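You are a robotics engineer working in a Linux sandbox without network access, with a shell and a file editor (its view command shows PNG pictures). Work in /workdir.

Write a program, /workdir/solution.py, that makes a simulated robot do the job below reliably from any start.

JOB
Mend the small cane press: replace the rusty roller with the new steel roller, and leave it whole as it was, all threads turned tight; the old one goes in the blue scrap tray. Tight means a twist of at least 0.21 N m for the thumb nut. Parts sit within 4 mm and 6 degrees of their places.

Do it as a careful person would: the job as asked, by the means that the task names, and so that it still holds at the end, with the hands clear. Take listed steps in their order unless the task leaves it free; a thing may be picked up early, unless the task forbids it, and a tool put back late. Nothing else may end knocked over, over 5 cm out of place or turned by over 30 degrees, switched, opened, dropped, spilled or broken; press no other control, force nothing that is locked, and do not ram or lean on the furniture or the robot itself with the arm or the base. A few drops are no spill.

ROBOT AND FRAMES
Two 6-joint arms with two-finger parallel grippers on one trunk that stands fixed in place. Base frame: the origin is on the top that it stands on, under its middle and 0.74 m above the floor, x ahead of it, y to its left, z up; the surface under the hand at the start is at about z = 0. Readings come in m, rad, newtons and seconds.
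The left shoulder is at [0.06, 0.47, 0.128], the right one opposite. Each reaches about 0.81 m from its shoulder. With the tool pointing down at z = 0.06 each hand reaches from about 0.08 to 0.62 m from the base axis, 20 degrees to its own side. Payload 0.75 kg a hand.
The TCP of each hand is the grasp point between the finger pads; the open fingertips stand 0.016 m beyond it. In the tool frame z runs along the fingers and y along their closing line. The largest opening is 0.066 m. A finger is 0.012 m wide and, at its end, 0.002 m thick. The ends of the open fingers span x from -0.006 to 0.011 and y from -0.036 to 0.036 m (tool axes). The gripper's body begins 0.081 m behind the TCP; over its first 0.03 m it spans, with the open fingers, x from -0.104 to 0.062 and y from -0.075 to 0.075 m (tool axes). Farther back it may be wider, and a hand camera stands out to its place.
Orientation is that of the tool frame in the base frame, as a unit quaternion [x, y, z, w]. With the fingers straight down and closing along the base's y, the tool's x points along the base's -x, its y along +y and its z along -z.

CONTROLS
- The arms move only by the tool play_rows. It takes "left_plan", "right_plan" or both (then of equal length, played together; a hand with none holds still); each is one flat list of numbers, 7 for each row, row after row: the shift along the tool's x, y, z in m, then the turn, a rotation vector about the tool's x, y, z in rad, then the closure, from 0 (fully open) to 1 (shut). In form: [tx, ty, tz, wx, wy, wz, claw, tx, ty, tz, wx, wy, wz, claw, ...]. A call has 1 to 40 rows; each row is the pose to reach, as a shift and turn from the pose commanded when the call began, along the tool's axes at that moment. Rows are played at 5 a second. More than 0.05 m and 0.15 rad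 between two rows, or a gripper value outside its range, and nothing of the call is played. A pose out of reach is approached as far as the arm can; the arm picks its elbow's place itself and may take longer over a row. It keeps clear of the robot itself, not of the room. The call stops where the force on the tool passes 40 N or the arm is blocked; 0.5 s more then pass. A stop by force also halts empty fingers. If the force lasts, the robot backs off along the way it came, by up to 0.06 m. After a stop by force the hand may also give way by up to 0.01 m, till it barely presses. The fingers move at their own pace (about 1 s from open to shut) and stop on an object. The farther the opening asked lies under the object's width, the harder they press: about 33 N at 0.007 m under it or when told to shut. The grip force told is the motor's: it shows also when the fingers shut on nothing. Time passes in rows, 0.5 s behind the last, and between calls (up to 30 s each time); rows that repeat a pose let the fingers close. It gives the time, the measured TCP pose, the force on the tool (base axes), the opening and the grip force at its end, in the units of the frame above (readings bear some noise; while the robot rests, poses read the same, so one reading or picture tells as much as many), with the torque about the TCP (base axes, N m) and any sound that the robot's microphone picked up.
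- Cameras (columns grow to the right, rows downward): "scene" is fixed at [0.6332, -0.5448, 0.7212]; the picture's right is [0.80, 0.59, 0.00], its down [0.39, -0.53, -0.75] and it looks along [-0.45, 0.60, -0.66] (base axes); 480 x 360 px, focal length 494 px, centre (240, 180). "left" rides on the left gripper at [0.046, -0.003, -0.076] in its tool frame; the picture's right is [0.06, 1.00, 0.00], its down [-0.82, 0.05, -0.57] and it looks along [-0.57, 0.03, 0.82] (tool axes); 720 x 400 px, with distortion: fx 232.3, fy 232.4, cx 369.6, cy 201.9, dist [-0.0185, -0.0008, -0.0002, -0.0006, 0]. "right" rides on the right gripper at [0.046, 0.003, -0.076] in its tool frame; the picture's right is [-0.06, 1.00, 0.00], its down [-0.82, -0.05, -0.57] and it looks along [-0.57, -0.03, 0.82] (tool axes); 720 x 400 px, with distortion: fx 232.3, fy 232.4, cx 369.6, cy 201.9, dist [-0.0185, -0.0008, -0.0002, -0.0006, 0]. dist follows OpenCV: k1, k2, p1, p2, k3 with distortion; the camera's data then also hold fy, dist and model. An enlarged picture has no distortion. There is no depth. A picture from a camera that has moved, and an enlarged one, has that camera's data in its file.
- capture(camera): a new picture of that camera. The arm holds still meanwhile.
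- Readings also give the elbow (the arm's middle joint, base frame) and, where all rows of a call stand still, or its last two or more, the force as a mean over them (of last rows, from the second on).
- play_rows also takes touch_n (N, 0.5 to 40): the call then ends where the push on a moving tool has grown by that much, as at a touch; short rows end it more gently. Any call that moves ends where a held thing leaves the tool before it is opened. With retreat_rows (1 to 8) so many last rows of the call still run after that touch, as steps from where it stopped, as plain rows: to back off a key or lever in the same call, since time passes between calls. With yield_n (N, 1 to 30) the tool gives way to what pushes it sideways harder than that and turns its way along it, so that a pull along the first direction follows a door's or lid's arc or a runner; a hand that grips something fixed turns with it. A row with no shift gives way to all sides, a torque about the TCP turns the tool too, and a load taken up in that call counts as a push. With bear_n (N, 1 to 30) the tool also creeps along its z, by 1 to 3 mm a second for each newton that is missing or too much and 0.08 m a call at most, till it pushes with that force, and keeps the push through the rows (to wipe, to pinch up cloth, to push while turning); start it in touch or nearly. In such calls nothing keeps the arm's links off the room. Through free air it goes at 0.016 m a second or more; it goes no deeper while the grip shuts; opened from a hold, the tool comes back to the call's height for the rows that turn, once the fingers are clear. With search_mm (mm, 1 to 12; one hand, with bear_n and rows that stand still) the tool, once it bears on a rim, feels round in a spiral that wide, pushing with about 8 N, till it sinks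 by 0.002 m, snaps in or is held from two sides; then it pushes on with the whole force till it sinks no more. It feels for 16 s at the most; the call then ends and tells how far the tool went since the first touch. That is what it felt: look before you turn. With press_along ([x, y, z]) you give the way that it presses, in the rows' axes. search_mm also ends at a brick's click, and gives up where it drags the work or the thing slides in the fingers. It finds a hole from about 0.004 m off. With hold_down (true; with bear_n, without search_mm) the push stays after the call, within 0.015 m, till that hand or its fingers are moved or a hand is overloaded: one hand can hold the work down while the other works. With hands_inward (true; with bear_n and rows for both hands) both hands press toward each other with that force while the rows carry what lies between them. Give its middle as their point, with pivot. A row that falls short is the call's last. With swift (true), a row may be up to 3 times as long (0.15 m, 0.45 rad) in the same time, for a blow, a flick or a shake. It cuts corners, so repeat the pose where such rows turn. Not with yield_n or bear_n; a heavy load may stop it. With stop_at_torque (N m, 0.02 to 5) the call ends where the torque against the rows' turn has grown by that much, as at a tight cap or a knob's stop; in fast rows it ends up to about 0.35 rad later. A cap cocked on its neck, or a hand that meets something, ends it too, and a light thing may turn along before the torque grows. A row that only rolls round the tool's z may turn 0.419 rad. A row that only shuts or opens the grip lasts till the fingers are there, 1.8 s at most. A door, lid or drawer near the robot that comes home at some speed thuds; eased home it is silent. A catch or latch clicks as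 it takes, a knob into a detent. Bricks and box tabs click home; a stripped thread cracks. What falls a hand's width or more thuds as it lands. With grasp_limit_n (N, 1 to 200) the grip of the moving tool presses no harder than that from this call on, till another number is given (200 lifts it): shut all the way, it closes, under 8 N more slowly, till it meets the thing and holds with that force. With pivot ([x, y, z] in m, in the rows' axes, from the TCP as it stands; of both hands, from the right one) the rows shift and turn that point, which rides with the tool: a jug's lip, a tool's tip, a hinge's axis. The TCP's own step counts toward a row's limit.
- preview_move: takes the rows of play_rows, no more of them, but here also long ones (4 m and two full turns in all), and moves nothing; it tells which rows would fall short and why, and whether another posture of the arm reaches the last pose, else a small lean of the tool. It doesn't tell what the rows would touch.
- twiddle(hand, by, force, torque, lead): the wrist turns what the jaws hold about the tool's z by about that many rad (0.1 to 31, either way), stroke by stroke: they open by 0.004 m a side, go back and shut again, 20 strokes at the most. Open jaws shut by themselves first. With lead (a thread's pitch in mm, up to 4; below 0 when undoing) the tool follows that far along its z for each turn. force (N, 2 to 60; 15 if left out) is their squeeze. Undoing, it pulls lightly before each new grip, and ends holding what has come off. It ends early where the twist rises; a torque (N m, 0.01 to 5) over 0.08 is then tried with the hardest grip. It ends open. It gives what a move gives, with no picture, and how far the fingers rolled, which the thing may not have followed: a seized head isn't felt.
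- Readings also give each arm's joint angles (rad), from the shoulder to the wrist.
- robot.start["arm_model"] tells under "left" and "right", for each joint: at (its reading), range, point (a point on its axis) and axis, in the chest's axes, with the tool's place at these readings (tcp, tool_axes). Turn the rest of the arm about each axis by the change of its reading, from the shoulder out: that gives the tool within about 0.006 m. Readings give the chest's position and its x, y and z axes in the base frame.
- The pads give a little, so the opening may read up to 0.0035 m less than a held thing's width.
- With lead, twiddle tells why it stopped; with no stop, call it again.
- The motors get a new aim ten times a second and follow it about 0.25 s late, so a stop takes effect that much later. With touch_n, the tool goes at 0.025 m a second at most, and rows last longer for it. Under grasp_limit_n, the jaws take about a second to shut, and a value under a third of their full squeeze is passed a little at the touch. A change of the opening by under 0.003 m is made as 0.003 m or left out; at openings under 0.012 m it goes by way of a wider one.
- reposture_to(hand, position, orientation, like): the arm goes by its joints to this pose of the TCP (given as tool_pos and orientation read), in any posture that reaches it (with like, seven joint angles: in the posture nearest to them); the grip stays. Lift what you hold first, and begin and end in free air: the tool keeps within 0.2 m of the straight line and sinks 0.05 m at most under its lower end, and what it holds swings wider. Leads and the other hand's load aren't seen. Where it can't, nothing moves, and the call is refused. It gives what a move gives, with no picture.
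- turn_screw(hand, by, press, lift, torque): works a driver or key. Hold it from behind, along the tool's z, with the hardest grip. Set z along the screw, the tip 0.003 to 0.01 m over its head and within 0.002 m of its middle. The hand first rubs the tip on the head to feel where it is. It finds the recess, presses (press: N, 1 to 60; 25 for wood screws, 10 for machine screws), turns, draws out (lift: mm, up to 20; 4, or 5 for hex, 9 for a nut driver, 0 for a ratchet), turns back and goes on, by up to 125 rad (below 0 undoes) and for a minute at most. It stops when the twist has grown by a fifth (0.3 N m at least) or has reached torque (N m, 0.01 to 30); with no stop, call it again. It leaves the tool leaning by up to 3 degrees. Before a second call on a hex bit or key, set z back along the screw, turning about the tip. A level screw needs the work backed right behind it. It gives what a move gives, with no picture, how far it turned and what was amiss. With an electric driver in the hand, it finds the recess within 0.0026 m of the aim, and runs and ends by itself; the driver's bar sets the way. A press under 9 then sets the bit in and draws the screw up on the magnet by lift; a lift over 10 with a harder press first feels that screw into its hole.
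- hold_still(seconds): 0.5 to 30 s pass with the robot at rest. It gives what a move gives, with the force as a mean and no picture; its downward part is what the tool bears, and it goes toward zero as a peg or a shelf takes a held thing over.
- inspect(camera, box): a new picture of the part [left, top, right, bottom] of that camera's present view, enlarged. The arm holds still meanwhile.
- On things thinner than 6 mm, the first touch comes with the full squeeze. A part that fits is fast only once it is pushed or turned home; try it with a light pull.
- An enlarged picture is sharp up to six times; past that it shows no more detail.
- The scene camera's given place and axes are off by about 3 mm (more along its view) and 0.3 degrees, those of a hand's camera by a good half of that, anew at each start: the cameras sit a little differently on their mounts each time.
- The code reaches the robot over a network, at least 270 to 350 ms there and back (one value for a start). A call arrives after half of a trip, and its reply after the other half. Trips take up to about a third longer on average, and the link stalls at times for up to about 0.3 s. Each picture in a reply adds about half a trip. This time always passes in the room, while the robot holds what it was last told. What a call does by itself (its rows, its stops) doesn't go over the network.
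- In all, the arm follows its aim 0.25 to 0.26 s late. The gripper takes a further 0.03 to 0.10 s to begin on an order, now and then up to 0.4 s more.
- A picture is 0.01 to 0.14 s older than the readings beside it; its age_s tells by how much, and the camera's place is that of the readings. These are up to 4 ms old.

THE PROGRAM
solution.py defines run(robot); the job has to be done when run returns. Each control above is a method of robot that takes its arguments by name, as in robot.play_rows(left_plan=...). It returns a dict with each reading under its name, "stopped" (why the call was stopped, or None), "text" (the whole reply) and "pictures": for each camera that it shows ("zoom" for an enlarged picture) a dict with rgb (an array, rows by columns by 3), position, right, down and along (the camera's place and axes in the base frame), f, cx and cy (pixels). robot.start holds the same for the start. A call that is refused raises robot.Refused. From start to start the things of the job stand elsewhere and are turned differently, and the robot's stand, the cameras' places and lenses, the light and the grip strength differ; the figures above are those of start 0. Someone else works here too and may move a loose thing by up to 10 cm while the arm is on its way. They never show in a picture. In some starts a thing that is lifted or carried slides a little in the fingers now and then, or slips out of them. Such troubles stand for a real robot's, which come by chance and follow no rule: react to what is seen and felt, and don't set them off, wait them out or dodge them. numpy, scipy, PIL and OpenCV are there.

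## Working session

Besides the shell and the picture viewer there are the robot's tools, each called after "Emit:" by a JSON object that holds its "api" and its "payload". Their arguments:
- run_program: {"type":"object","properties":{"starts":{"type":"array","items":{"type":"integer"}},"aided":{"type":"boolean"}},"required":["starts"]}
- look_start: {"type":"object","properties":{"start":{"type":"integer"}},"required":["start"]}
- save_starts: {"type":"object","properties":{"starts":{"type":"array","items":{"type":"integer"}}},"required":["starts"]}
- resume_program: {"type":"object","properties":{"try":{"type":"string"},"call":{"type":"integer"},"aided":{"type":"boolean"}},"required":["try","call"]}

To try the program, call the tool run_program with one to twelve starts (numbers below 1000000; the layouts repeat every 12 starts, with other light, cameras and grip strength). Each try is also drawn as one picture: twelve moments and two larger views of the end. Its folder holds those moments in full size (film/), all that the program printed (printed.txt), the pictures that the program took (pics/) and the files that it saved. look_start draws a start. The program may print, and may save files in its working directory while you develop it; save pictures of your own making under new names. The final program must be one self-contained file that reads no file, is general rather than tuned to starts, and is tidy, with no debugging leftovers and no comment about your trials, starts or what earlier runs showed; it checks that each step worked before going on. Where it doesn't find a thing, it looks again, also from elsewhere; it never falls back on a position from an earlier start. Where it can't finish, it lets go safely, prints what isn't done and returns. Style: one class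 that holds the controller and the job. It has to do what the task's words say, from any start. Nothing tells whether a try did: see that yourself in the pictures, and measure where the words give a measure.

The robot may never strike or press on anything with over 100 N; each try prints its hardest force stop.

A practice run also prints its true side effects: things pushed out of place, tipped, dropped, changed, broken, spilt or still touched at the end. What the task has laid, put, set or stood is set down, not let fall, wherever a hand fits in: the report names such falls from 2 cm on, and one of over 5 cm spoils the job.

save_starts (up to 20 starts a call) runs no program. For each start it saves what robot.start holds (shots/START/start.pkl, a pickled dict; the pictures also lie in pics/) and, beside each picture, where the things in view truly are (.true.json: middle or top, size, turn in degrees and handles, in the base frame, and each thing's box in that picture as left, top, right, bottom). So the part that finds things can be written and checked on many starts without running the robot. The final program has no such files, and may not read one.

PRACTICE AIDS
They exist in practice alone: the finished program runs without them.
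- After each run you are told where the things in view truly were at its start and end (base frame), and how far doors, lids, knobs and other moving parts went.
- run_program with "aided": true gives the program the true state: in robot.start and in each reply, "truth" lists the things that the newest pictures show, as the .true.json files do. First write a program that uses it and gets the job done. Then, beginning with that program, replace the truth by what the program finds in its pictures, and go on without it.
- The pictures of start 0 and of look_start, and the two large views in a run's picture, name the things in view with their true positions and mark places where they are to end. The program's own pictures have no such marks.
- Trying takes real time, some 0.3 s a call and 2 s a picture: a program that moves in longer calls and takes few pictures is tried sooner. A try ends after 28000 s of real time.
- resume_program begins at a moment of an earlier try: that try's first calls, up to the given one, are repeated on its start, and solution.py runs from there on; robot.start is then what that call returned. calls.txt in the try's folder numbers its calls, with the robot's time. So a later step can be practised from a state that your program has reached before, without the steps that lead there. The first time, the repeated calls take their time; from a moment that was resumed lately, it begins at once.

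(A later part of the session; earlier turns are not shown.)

View /tmp/a.png

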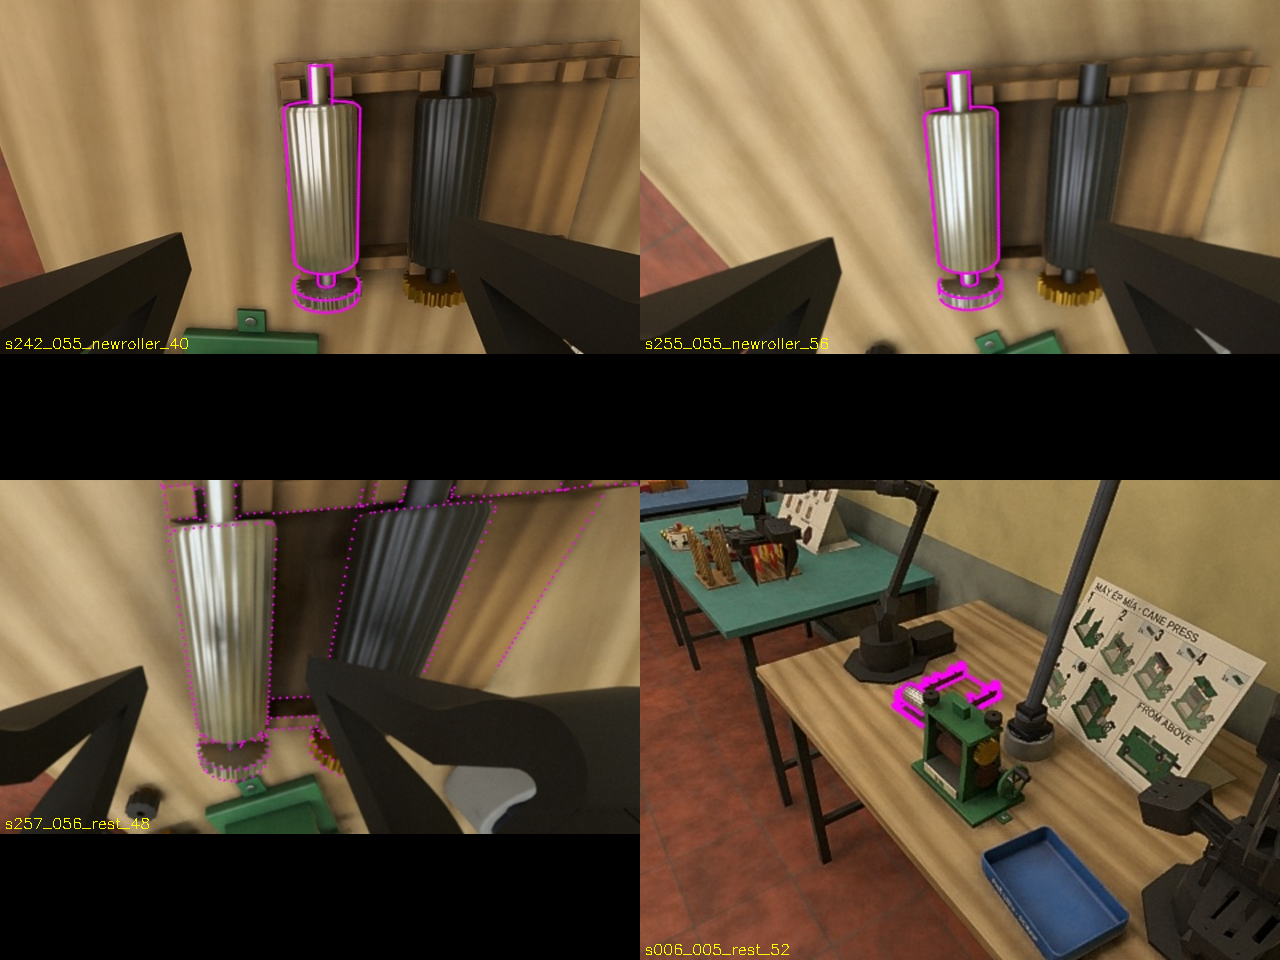

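```bash
cd /workdir/dev; wc -l *.py *.sh; cat build.sh res.sh show.sh; cat a_core.py
```

```text
   122 a_core.py
   123 b_models.py
    42 ba0.py
    44 base0.py
   252 c_vision.py
    85 d_arm.py
   343 e_ctl.py
     3 edit.py
   491 f_job.py
    46 fitgeo.py
    38 fitrest.py
    42 geo0.py
    25 geo1.py
    16 geo2.py
    20 kin.py
    14 mont.py
    29 off.py
    12 t1.py
    18 t10.py
    19 t11.py
    28 t12.py
    17 t13.py
    15 t14.py
    12 t15.py
    17 t16.py
    10 t17.py
    10 t18.py
     8 t19.py
    19 t2.py
     9 t20.py
     9 t21.py
    15 t22.py
     8 t23.py
    32 t24.py
    25 t25.py
    12 t26.py
    18 t27.py
    26 t28.py
     6 t29.py
    21 t3.py
    26 t30.py
    18 t4.py
    26 t5.py
    27 t6.py
    42 t7.py
     8 t8.py
     9 t9.py
    34 util.py
   101 vis0.py
    30 x_depth.py
     8 x_exp.py
     0 x_none.py
    28 x_nut.py
    11 x_res.py
    18 x_slip.py
   128 z_debug.py
     2 build.sh
    16 res.sh
     2 show.sh
  2635 total
#!/bin/bash
cd /workdir/dev; cat a_core.py b_models.py c_vision.py d_arm.py e_ctl.py $(ls f_*.py 2>/dev/null) z_debug.py "$@" > ../solution.py; python3 -m py_compile ../solution.py
#!/bin/bash
# res.sh run ck nsteps recover(0/1) : build a solution that goes on from a checkpoint
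cat > /workdir/dev/x_res.py <<P


def run(robot):
    m = restore(robot, "$1", $2)
    m.steps = m.steps[:$3]
    PressMender.survey = lambda self: None
    try:
        if $4: m.recover(m.steps[0][1])
        m.mend(); print("done")
    except Setback as problem:
        m.withdraw(); print("gave up", problem, m.steps)
P
cd /workdir/dev && ./build.sh x_res.py
#!/bin/bash
cd /workdir/runs; d=${1:-$(ls -td 0* | head -1)}; echo $d; grep -vE "\] (play|roll|press \w+ ok|checkpoint)" $d/trace.txt | sed 's/  */ /g; s/\[ /[/g; s/ off \[[^T]*/ /; s/ change \[[^n]*now/ now/' | cut -c1-150
"""Mend the cane press: swap the rusty roller for the new one and close the press again."""
from contextlib import suppress
from types import SimpleNamespace as Record

import cv2
import numpy as np
from scipy.spatial import ConvexHull
from scipy.spatial.transform import Rotation

MM, DEG = 1e-3, np.pi / 180


# ---------------------------------------------------------------- poses (4 x 4) and twists (shift, rotation vector)

def frame(position=(0, 0, 0), axes=None):
    pose = np.eye(4)
    pose[:3, 3] = position
    if axes is not None:
        pose[:3, :3] = axes
    return pose


def turn(axis, angle):
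    return frame(axes=Rotation.from_euler(axis, angle).as_matrix())


def shift(x=0.0, y=0.0, z=0.0):
    return frame((x, y, z))


def at(x, y, z):
    """A shift given in mm."""
    return frame(np.array([x, y, z]) * MM)


def inverse(pose):
    return frame(-pose[:3, :3].T @ pose[:3, 3], pose[:3, :3].T)


def apply(pose, points):
    return np.asarray(points) @ pose[:3, :3].T + pose[:3, 3]


def from_twist(twist):
    return frame(twist[:3], Rotation.from_rotvec(twist[3:]).as_matrix())


def to_twist(pose):
    return np.r_[pose[:3, 3], Rotation.from_matrix(pose[:3, :3]).as_rotvec()]


def heading(pose):
    return np.arctan2(pose[1, 0], pose[0, 0])


def adjoint(pose):
    axes = pose[:3, :3]
    return np.block([[axes, np.cross(pose[:3, 3], axes.T).T], [np.zeros((3, 3)), axes]])


def spread(pose, millimetres, degrees):
    """Covariance of a pose that is unsure by so much along and about its own axes, alike or axis by axis."""
    root = adjoint(pose) * np.r_[np.ones(3) * millimetres * MM, np.ones(3) * degrees * DEG]
    return root @ root.T


def carry(pose, covariance):
    return adjoint(pose) @ covariance @ adjoint(pose).T


# ---------------------------------------------------------------- shapes, as unions of convex solids given in mm

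GREEN, DARK, BLUE, RUST, WOOD, STEEL, BRASS, PLAIN = range(8)


def box(x0, x1, y0, y1, z0, z1, radius=0):
    bevel = ((1, 0.414, 0.414), (0.414, 1, 0.414), (0.414, 0.414, 1)) if radius else ((0, 0, 0),)
    return np.array([(x + sx * radius * (a - 1), y + sy * radius * (b - 1), z + sz * radius * (c - 1))
                     for x, sx in ((x0, -1), (x1, 1)) for y, sy in ((y0, -1), (y1, 1))
                     for z, sz in ((z0, -1), (z1, 1)) for a, b, c in bevel], float)


def rod(axis, centre, radius, start, end, sides=20):
    angle = np.arange(sides) * 2 * np.pi / sides
    ring = np.c_[np.cos(angle), np.sin(angle)] * radius * 2 / (1 + np.cos(np.pi / sides)) + centre
    return np.vstack([np.insert(ring, axis, a, 1) for a in (start, end)])


def slab(outline_xz, y0, y1):
    return np.array([(x, y, z) for x, z in outline_xz for y in (y0, y1)], float)


def moved(solids, pose):
    return [(apply(pose, points * MM) / MM, paint, weight) for points, paint, weight in solids]


def shape(solids):
    """Planes and edges of (points, paint, weight of its edges) solids; one of weight 0 only hides."""
    planes, edges, normals, owner, corners = [], [], [], [], []
    for index, (points, _, _) in enumerate(solids):
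        hull = ConvexHull(np.asarray(points) * MM)
        faces, first = hull.equations, sum(map(len, corners))
        planes.append(faces[np.unique(np.round(faces, 5) + 0.0, axis=0, return_index=True)[1]])
        for i, (triangle, neighbours) in enumerate(zip(hull.simplices, hull.neighbors)):
            for corner, j in enumerate(neighbours):
                if j > i and faces[i, :3] @ faces[j, :3] < 0.9999:
                    edges.append(np.delete(triangle, corner) + first)
                    normals.append((faces[i, :3], faces[j, :3]))
                    owner.append(index)
        corners.append(hull.points)
    normals = np.array(normals)
    return Record(planes=np.vstack(planes), starts=np.cumsum([0] + [len(p) for p in planes[:-1]]), solids=corners,
                  corners=np.vstack(corners), edges=np.array(edges), normals=normals, owner=np.array(owner),
                  sharp=(normals[:, 0] * normals[:, 1]).sum(1) < 0.66, paint=np.array([s[1] for s in solids]),
                  weight=np.array([s[2] for s in solids], float))


def clearance(body, pose, points):
    """A low estimate of how far the nearest of some points lies outside a shape."""
    heights = apply(inverse(pose), points) @ body.planes[:, :3].T + body.planes[:, 3]
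    return np.maximum.reduceat(heights, body.starts, 1).min()
```

```bash
cd /workdir/dev; cat b_models.py
```

```text
def press_solids():
    """The frame of the press: z up from the table, y along the rollers toward the hand wheel."""
    solids = [(box(-60, 60, -85, 115, 0, 12, 2), GREEN, 1), (box(47.6, 49.6, -51.4, 51.4, 13, 35.4), PLAIN, 1),
              (box(-49.6, 47.6, -51.4, 51.4, 12, 35.3), PLAIN, 0), (rod(1, (-34, 55), 30, 94, 104, 12), GREEN, 0),
              (rod(1, (-34, 55), 9, 60, 100, 8), STEEL, 0), (rod(1, (-20, 72), 8, 100, 136, 8), DARK, 0),
              (box(-12, 12, -107, -85, 0, 3), GREEN, 1), (box(-12, 12, 115, 137, 0, 3), GREEN, 1),
              (rod(2, (0, -97), 4.5, 3, 6, 12), STEEL, 1), (rod(2, (0, 127), 4.5, 3, 6, 12), STEEL, 1)]
    for side in (1, -1):
        faces = (52 * side, 64 * side)
        solids += [(slab([(-46, 12), (46, 12), (41.3, 60), (-41.3, 60)], *faces), GREEN, 1)]
        for s in (1, -1):
            solids += [(slab([(6.4 * s, 60), (41.3 * s, 60), (36 * s, 114), (6.4 * s, 114)], *faces), GREEN, 1),
                       (slab([(8.4 * s, 114), (36 * s, 114), (36 * s, 142), (11.4 * s, 142), (8.4 * s, 137)], *faces), GREEN, 1)]
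        stud = (-24 * side, 58 * side)
        solids += [(np.vstack([rod(2, stud, 3.9, 142, 166.7, 12), rod(2, stud, 2.9, 166.7, 167.7, 12)]), STEEL, 1)]
    return solids


def roller_solids(journal, paint, gear_paint):
    barrel = np.vstack([rod(1, (0, 0), 22.35, -48, 48, 24), rod(1, (0, 0), 20.4, -50, 50, 24)])
    return [(barrel, paint, 1), (rod(1, (0, 0), journal, -70.2, 68.3, 16), paint, 1),
            (rod(1, (0, 0), 24.2, 68.3, 78.3), gear_paint, 0.3)]


def bridge_solids():
    """The origin is the middle of the plate's upper face."""
    tongue = [(-5.4, -25.3), (5.4, -25.3), (7.7, -19), (-7.7, -19), (7.7, -8), (-7.7, -8)]
    return [(box(-36, 36, -72, 72, -8, 0), GREEN, 1), (box(-7.8, 7.8, -17.8, 17.8, -3, 26, 2.9), GREEN, 1),
            (slab(tongue, 52, 64), BRASS, 1), (slab(tongue, -64, -52), BRASS, 1),
            (rod(2, (24, -58), 4.9, -1, 0.05, 16), PLAIN, 1), (rod(2, (-24, 58), 4.9, -1, 0.05, 16), PLAIN, 1)]


def nut_solids():
    """The origin is the middle of the hub's foot."""
    lobes = [np.array([(15.5 * np.cos(a), 15.5 * np.sin(a), z) for lobe in range(first, 360, 60)
                       for a in (lobe + np.array([-2.2, 2.2])) * DEG for z in (9.6, 24)]) for first in (0, 30)]
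    return [(six, DARK, 0.7) for six in lobes] + [(rod(2, (0, 0), 8.7, 0, 9.6), BRASS, 0.5), (rod(2, (0, 0), 4.4, 23, 24.05), PLAIN, 1)]


def rest_solids():
    """The origin is under its middle; x points to the notch of the new roller."""
    solids = [(box(-105, 105, -70.3, 66.3, 0, 5.4), WOOD, 1)]
    for rail in ((53.3, 63), (-63, -53.3)):
        solids += [(box(-100, 100, *rail, 5.4, 29.8), WOOD, 1)]
        solids += [(box(notch + 9 * s, notch + 20 * s, *rail, 29.8, 40.8), WOOD, 1) for notch in (-78, 0, 78) for s in (1, -1)]
    return solids


def tray_solids():
    arc = np.linspace(0, np.pi / 2, 4)
    return [(np.array([(sx * (55 - inset + 10 * np.cos(a)), sy * (90 - inset + 10 * np.sin(a)), z) for inset, z in ((4, 0), (0, 35))
                       for sx in (1, -1) for sy in (1, -1) for a in arc]), BLUE, 1)]


def trunk_solids():
    """The robot's pole and the feet of its arms."""
    solids = [(rod(2, (0, 0), 50, 0, 90, 12), PLAIN, 0), (rod(2, (0, 0), 20, 0, 600, 8), PLAIN, 0)]
    return solids + [(rod(2, (60, y), radius, 0, top, 12), DARK, 0) for y in (-470, 470) for radius, top in ((105, 12), (60, 160))]


def finger_solids(gap):
    """The two fingers in the tool's frame."""
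    wedge = ((14.8, (-1.9, 8.1), (0, 1.6)), (-35, (-20, 17.7), (5, 24.7)))
    root = ((-35, (-23, 24), (5, 26)), (-62, (-31, 28), (5, 28)))
    return [(np.array([(x, side * (gap / MM / 2 + y), z) for z, xs, ys in part for x in xs for y in ys]), DARK, weight)
            for side in (1, -1) for part, weight in ((wedge, 1), (root, 0))]


def palm_solids():
    """The gripper's body in the tool's frame: rail, camera housing, camera and wrist."""
    return [(box(*size), DARK, 0) for size in ((-33, 33, -75, 75, -111, -70), (-104, -30, -22, 22, -145, -81),
                                               (33, 62, -9, 9, -95, -74), (-35, 35, -35, 35, -220, -111))]


def hand_points(gap):
    """Points all over the hand, for checking that it has room."""
    shares = np.linspace(0, 1, 7)[:, None, None, None]
    return np.vstack([np.unique((shares * points + (1 - shares) * points[:, None]).reshape(-1, 3).round(), axis=0)
                      for points, _, _ in finger_solids(gap) + palm_solids()[:3]]) * MM


def fixture(solids, paint, symmetry, pose=None):
    return Record(kind="fixture", solids=solids, paint=paint, symmetry=symmetry, base="table", pose=pose, lies=[np.eye(4)])


def roller(journal, paint, gear_paint, height, notch, ahead, leeway):
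    return Record(kind="roller", solids=roller_solids(journal, paint, gear_paint), paint=paint, symmetry=1, weight=3.0,
                  base="press", pose=at(0, 0, height), seat=at(0, -0.7, height), entry=(164 - height) * MM,
                  grip=(0, ahead, 1), width=41.8 * MM, play=((3, 0.08, 3.5), (0.1, 2.5, 0.12)), leeway=leeway,
                  shelf="rest", notch=at(notch, 0, 30 + journal), lies=[at(0, 0, 23.5) @ turn("x", 1.4 * DEG)])


def bridge():
    return Record(kind="bridge", solids=bridge_solids(), paint=GREEN, symmetry=2, weight=1.0,
                  base="press", pose=at(0, 0, 150), seat=at(0, 0, 150), entry=27 * MM,
                  grip=(0, 0, 19), width=15.4 * MM, play=((3, 0.3, 3.5), (0.4, 2.5, 0.5)), leeway=(8, 8),
                  shelf="table", lies=[at(0, 0, 25.3)] + [at(0, 0, 24.7) @ turn("y", tip * DEG) for tip in (-29.5, 29.5)])


def nut(x, y):
    return Record(kind="nut", solids=nut_solids(), paint=DARK, symmetry=12, weight=0.3,
                  base="press", pose=at(x, y, 150), seat=at(x, y, 150), entry=19 * MM,
                  grip=(0, 0, 23), width=29.5 * MM, play=((3, 0.3, 3.5), (1, 3, 9)), leeway=(3, 4),
                  shelf="table", lies=[np.eye(4)], tight=True)


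def catalogue():
    """All things, each with the base that it is on and its pose there; the lies are the ways it can rest on the table.

    A part's seat is its pose in the press, its entry how far above that it may first touch, and its shelf where it waits
    meanwhile. Its play is how it can shift and turn in the fingers, and its leeway how far it may have done so and still
    be fitted, both in mm and degrees."""
    things = {"press": fixture(press_solids(), GREEN, 1), "tray": fixture(tray_solids(), BLUE, 2),
              "rest": fixture(rest_solids(), WOOD, 1), "trunk": fixture(trunk_solids(), DARK, 1, np.eye(4)),
              "rusty roller": roller(6, RUST, RUST, 66, -78, 1, (4, 4)), "new roller": roller(6, STEEL, STEEL, 66, 78, 6, (4, 4)),
              "top roller": roller(8, DARK, BRASS, 116, 0, 6, (8, 8)), "bridge": bridge(),
              "front nut": nut(24, -58), "back nut": nut(-24, 58)}
    things["new roller"].base, things["new roller"].pose = "rest", things["new roller"].notch
    for thing in things.values():
        thing.shape, thing.lost, thing.measured = shape(thing.solids), False, True
        thing.unpainted = shape([(points, PLAIN, weight) for points, _, weight in thing.solids])
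    return things
```

```bash
cd /workdir/dev; cat c_vision.py
```

```text
# ---------------------------------------------------------------- finding a shape in a picture

CELL = 0.005
TABLE = np.stack(np.meshgrid(np.arange(0, 0.5, CELL), np.arange(-0.55, 0.55, CELL), 0.0, indexing="ij"), -1)[:, :, 0]


def ramp(value, low, high):
    return np.clip((value - low) / (high - low), 0, 1)


def camera_pose(picture):
    axes = np.array([picture["right"], picture["down"], picture["along"]], float).T
    return frame(picture["position"], Rotation.from_matrix(axes).as_matrix())


def make_view(picture, table=None):
    """A picture without distortion, with its camera and one map for each telling paint.

    Paints are told by how they differ from the table; its colour is taken from this picture unless it is given."""
    rgb = np.asarray(picture["rgb"], np.float32) / 255
    view = Record(f=picture["f"], centre=np.array([picture["cx"], picture["cy"]]) - 0.5, size=np.array(rgb.shape[1::-1]),
                  pose=camera_pose(picture), tone=np.sqrt(cv2.GaussianBlur(rgb, (0, 0), 0.6) + 0.01), rgb=picture["rgb"])
    red, green, blue = np.moveaxis(np.log(cv2.GaussianBlur(rgb, (0, 0), 1.0) + 0.04), 2, 0)
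    colour = np.dstack([np.maximum(red, green), red - green, green - blue])
    if table is None:
        samples, inside = on_table(view, colour, TABLE[:70, 30:-30])
        samples = samples[inside & (samples[..., 1] > 0.03) & (samples[..., 2] > 0.1)]
        table = np.median(samples[samples[:, 0] > np.percentile(samples[:, 0], 95) - 0.5], 0)
    light, redness, yellowness = np.moveaxis(colour - table.astype(np.float32), 2, 0)
    is_green = ramp(np.minimum(table[1] - 0.2 - colour[..., 1], colour[..., 2]), 0.02, 0.2)
    is_blue = ramp(-colour[..., 2], 0.10, 0.30)
    drab = (1 - is_green) * (1 - is_blue)
    is_rust = ramp(-light, 0.1, 0.45) * ramp(redness, 0.08, 0.17)
    is_dark = ramp(-light, 0.4, 0.75) * drab * (1 - ramp(redness, 0.02, 0.1))
    is_wood = ramp(redness, 0.025, 0.075) * ramp(yellowness, -0.08, 0.02)
    is_steel = ramp(-redness, 0.03, 0.1) * ramp(light, -0.6, -0.3) * drab
    view.cues = np.dstack([is_green, is_dark, is_blue, is_rust, is_wood, is_steel]).astype(np.float32)
    view.bare = ((np.abs(redness) < 0.07) & (np.abs(yellowness) < 0.16) & (light > -0.55)).astype(np.float32)
    view.table = table
    return view


def on_table(view, image, points):
    """What a map of the picture shows at a grid of points, and which of them lie within it."""
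    pixels = project(view, apply(inverse(view.pose), points))
    return sample(image, pixels), (pixels > 0).all(2) & (pixels < view.size).all(2)


def project(view, points):
    return points[..., :2] / np.maximum(points[..., 2:], 1e-3) * view.f + view.centre


def rays(view, pixels):
    return np.concatenate([(pixels - view.centre) / view.f, np.ones(pixels.shape[:-1] + (1,))], -1)


def sample(image, pixels):
    pixels = pixels.astype(np.float32)
    return cv2.remap(image, pixels[..., 0], pixels[..., 1], cv2.INTER_LINEAR, borderMode=cv2.BORDER_REPLICATE)


def cast(scene, directions):
    """Depth, paint and normal of what each ray meets first among (shape, pose in the camera)."""
    depth, paint, normal = np.full(len(directions), 9.0), np.full(len(directions), -1), np.zeros((len(directions), 3))
    for body, pose in scene:
        normals = body.planes[:, :3] @ pose[:3, :3].T
        slope = (directions @ normals.T).astype(np.float32)
        slope[slope == 0] = 1e-9
        reach = (normals @ pose[:3, 3] - body.planes[:, 3]).astype(np.float32) / slope
        entries = np.where(slope < 0, reach, -9)
        enter = np.maximum.reduceat(entries, body.starts, 1)
        enter[(enter > np.minimum.reduceat(np.where(slope > 0, reach, 9), body.starts, 1)) | (enter < 0)] = 9
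        first = enter.min(1)
        hit = first < depth
        depth[hit], paint[hit] = first[hit], body.paint[enter[hit].argmin(1)]
        normal[hit] = normals[np.abs(entries[hit] - first[hit, None]).argmin(1)]
    return depth, paint, normal


def outline(view, body, pose, others=(), count=500, margin=-3):
    """Points on the visible edges of a shape, with their normals in the picture and the paint on both sides."""
    corners = apply(pose, body.corners)
    a, b = corners[body.edges[:, 0]], corners[body.edges[:, 1]]
    front = np.einsum("efk,ek->ef", body.normals @ pose[:3, :3].T, a) < 0
    drawn = (front[:, 0] != front[:, 1]) | (body.sharp & front.any(1))
    drawn &= (body.weight[body.owner] > 0) & (a[:, 2] > 0.01) & (b[:, 2] > 0.01)
    if not drawn.any():
        return None
    a, b, weight, rounded = a[drawn], b[drawn], body.weight[body.owner[drawn]], ~body.sharp[drawn]
    along = project(view, b) - project(view, a)
    length = np.hypot(*along.T) + 1e-9
    run = np.cumsum(np.minimum(length, 900))
    step = np.clip(run[-1] / (2 * count), 1.5, 4000 / count)
    marks = np.arange(0, run[-1], step)
    edge = np.searchsorted(run, marks)
    points = b[edge] + (a - b)[edge] * ((run[edge] - marks) / np.minimum(length, 900)[edge])[:, None]
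    pixels = project(view, points)
    inside = (pixels > -margin).all(1) & (pixels < view.size - 1 + margin).all(1)
    edge, points, pixels = edge[inside], points[inside], pixels[inside]
    normal = np.c_[-along[edge, 1], along[edge, 0]] / length[edge, None]
    probes = np.vstack([pixels, pixels - 2 * normal, pixels + 2 * normal])
    depth, paint, facing = (x.reshape((3, len(edge)) + x.shape[1:])
                            for x in cast([(body, pose), *others], rays(view, probes)))
    slack = 0.0007 + points[:, 2] * 8 / view.f
    seen = (paint[1] != paint[2]) | ((facing[1] * facing[2]).sum(1) < 0.8) | (np.abs(depth[1] - depth[2]) > 3 * slack)
    seen &= (depth[0] > points[:, 2] - 0.0007) & (np.minimum(depth[1], depth[2]) > points[:, 2] - slack - 0.01 * rounded[edge])
    if seen.sum() < 12:
        return None
    sign = (paint[2, seen, None] == np.arange(6)) * 1.0 - (paint[1, seen, None] == np.arange(6))
    plain = np.where(paint[1, seen] == paint[2, seen], 0.4, 1.0)
    return Record(points=points[seen], pixels=pixels[seen], normal=normal[seen], sign=sign, step=step,
                  weight=weight[edge[seen]] * plain)


def normal_jacobian(view, points, normal):
    """Pixels by which points move along their normals for each twist of the shape in the camera's frame."""
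    slope = np.c_[normal, -(normal * points[:, :2]).sum(1) / points[:, 2]] * view.f / points[:, 2:]
    return np.c_[slope, np.cross(points, slope)]


def contrast(tone_step, cue_step, sign):
    """From 0 to 1: how much a step in the picture looks like the edge that is expected there."""
    plain = np.minimum(np.linalg.norm(tone_step, axis=-1) / 0.12, 1)
    told = np.clip((cue_step * sign).sum(-1) * 1.5, -0.3, 1)
    return np.where(sign.any(-1), 0.35 * plain + 0.65 * told, 0.7 * plain)


def search(view, edges, covariance, tries=2500):
    """The twist within the covariance that lays the edges best on the picture, by a beam search from coarse to fine."""
    random = np.random.default_rng(1)
    rows = np.vstack([normal_jacobian(view, edges.points, np.tile(n, (len(edges.points), 1))) for n in np.eye(2)])
    motion = rows.T @ rows / len(rows)
    stiffness = np.linalg.inv(covariance)
    reach = np.sqrt(np.trace(motion @ covariance))
    extent = np.sqrt(abs(np.linalg.eigvalsh(np.cov(edges.pixels.T))[0]))
    scale = float(np.clip(min(reach / 2.5, extent / 2.5), 1.2, 10))
    twists = np.vstack([np.zeros(6), random.normal(size=(tries, 6)) @ np.linalg.cholesky(covariance).T * 1.2])
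    while True:
        tone, cues = (cv2.GaussianBlur(m, (0, 0), 0.6 * scale) for m in (view.tone, view.cues))
        root = np.linalg.cholesky(np.linalg.inv(stiffness + 3 * motion / scale ** 2))
        for _ in range(3):
            moved = edges.points @ Rotation.from_rotvec(twists[:, 3:]).as_matrix().transpose(0, 2, 1)
            pixels = project(view, moved + twists[:, None, :3])
            before, behind = pixels - scale * edges.normal, pixels + scale * edges.normal
            score = contrast(sample(tone, behind) - sample(tone, before), sample(cues, behind) - sample(cues, before),
                             edges.sign) @ edges.weight / edges.weight.sum()
            score -= 0.004 * np.einsum("ki,ij,kj->k", twists, stiffness, twists)
            beam = []
            for twist in twists[np.argsort(-score)[:300]]:
                if len(beam) < 12 and all((twist - b) @ motion @ (twist - b) > (0.5 * scale) ** 2 for b in beam):
                    beam.append(twist)
            parents = np.repeat(beam, np.r_[100, 50, np.full(10, 25)][:len(beam)], 0)
            twists = np.vstack([beam, parents + random.normal(size=parents.shape) @ root.T])
        if scale < 1.6:
            return beam[0]
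        scale /= 1.6


def match(view, edges, reach):
    """For each edge point, how far along its normal the picture's edge lies, and how clear that is."""
    offsets = np.arange(-reach - 2, reach + 3)
    tangent = edges.normal[:, ::-1] * (1, -1)
    lines = [edges.pixels[:, None] + offsets[:, None] * edges.normal[:, None] + s * tangent[:, None] for s in (-1.5, 0, 1.5)]
    tone, cues = (sum(sample(m, line) for line in lines) / 3 for m in (view.tone, view.cues))
    slope = np.linalg.norm(tone[:, 2:] - tone[:, :-2], axis=2)
    middle = slope[:, 1:-1]
    told = np.clip(((cues[:, 4:] - cues[:, :-4]) * edges.sign[:, None]).sum(2) * 1.5, -0.3, 1)
    merit = ((middle >= slope[:, :-2]) & (middle > slope[:, 2:])) * np.minimum(middle, 0.15) ** 0.7 * (0.4 + told)
    merit *= np.exp(-0.5 * (offsets[2:-2] / (0.6 * reach)) ** 2)
    index, best = np.arange(len(merit)), merit.argmax(1)
    left, peak, right = (slope[index, best + k] for k in range(3))
    offset = offsets[best + 2] + 0.5 * (left - right) / np.minimum(left - 2 * peak + right, -1e-6)
    clear = ramp(peak, 0.012, 0.06) * (merit[index, best] > 0)
    return np.where(clear > 0, offset, 0), clear


def locate(view, body, guess, covariance, others=(), tries=2500):
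    """Pose of a shape in the camera's frame near a guess, with its covariance and the share of edges that fit.

    A shape that lies shifted along its sides still fits these, so the share is also given for its weaker direction."""
    edges = outline(view, body, guess, others, 160)
    if edges is None:
        return None
    pose = from_twist(search(view, edges, covariance, tries)) @ guess
    stiffness = np.linalg.inv(covariance)
    for reach in (5, 3, 2, 2):
        edges = outline(view, body, pose, others)
        if edges is None:
            return None
        offset, clear = match(view, edges, reach)
        rows, strayed, step = normal_jacobian(view, edges.points, edges.normal), to_twist(pose @ inverse(guess)), np.zeros(6)
        for _ in range(4):
            miss = offset - rows @ step
            weight = edges.weight * clear / (1 + (miss / (0.35 * reach)) ** 2) ** 2 * min(edges.step / 6, 1)
            information = rows.T @ (rows * weight[:, None])
            step = np.linalg.solve(information + stiffness, rows.T @ (weight * offset) - stiffness @ strayed)
        pose = from_twist(step) @ pose
    agrees, telling = ramp(clear, 0, 0.5) * (np.abs(miss) < 0.8), (rows[:, :3] @ pose[:3, :2]) ** 2 + 1e-9
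    telling *= (edges.weight / telling.sum(1))[:, None]
    return Record(pose=pose, covariance=np.linalg.inv(information / 4 + stiffness), fit=np.average(agrees, weights=edges.weight),
                  least=(agrees @ telling / telling.sum(0)).min(), length=edges.weight.sum() * edges.step, edges=edges)


def depth_map(view, scene, step=6):
    """Depth of the known shapes at every few pixels."""
    pixels = np.dstack(np.meshgrid(*(np.arange(0, n + step, step) for n in view.size)))
    return cast(scene, rays(view, pixels.reshape(-1, 2)))[0].reshape(pixels.shape[:2]).astype(np.float32), step


def sweep(view, body, stances, low, high, others, grid):
    """The likeliest poses of a shape that has one of the stances anywhere between two corners of the table."""
    to_camera, (hidden, step), blurred, best = inverse(view.pose), depth_map(view, others), {}, []
    counts = np.maximum(np.ceil(np.subtract(high, low) / 0.15), 1).astype(int)
    cell = np.subtract(high, low) / counts
    offsets = np.dstack(np.meshgrid(*(np.arange(-c / 2, c / 2, grid) + grid / 2 for c in cell), 0)).reshape(-1, 3)
    for index in np.ndindex(*counts):
        middle = shift(*(low + (np.array(index) + 0.5) * cell))
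        distance = (to_camera @ middle)[2, 3]
        if distance < 0.04:
            continue
        scale = 1.5 ** np.clip(np.round(np.log(0.7 * grid * view.f / distance) / np.log(1.5)), 1, 7)
        if scale not in blurred:
            blurred[scale] = [cv2.GaussianBlur(m, (0, 0), 0.6 * scale) for m in (view.tone, view.cues)]
        tone, cues = blurred[scale]
        for stance in stances:
            edges = outline(view, body, to_camera @ middle @ stance, count=70, margin=np.inf)
            if edges is None:
                continue
            points = edges.points + (offsets @ to_camera[:3, :3].T)[:, None]
            pixels = project(view, points)
            before, behind = pixels - scale * edges.normal, pixels + scale * edges.normal
            score = contrast(sample(tone, behind) - sample(tone, before), sample(cues, behind) - sample(cues, before), edges.sign)
            seen = (pixels > 0).all(2) & (pixels < view.size).all(2) & (sample(hidden, pixels / step) > points[..., 2])
            score = np.where(seen, score, 0.15) @ edges.weight / edges.weight.sum()
            best += [(score[k], shift(*offsets[k]) @ middle @ stance) for k in np.argsort(-score)[:3]]
    kept = []
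    for _, pose in sorted(best, key=lambda entry: -entry[0]):
        if len(kept) < 8 and all(np.abs(apply(pose, body.corners) - apply(k, body.corners)).max() > 3 * grid for k in kept):
            kept.append(pose)
    return kept


def painted(view, body, pose, paint, others):
    """How well, from 0 to 1, the visible faces of one paint show it in the picture."""
    pixels = np.clip(project(view, apply(pose, body.corners)), 0, view.size - 1)
    pixels = np.dstack(np.meshgrid(*np.linspace(pixels.min(0), pixels.max(0), 32).T))
    directions = rays(view, pixels.reshape(-1, 2))
    depth, paints, _ = cast([(body, pose)], directions)
    seen = (paints == paint) & (depth < cast(others, directions)[0])
    return float(sample(view.cues[..., paint], pixels).ravel()[seen].mean()) if seen.sum() > 8 else 0.0
```

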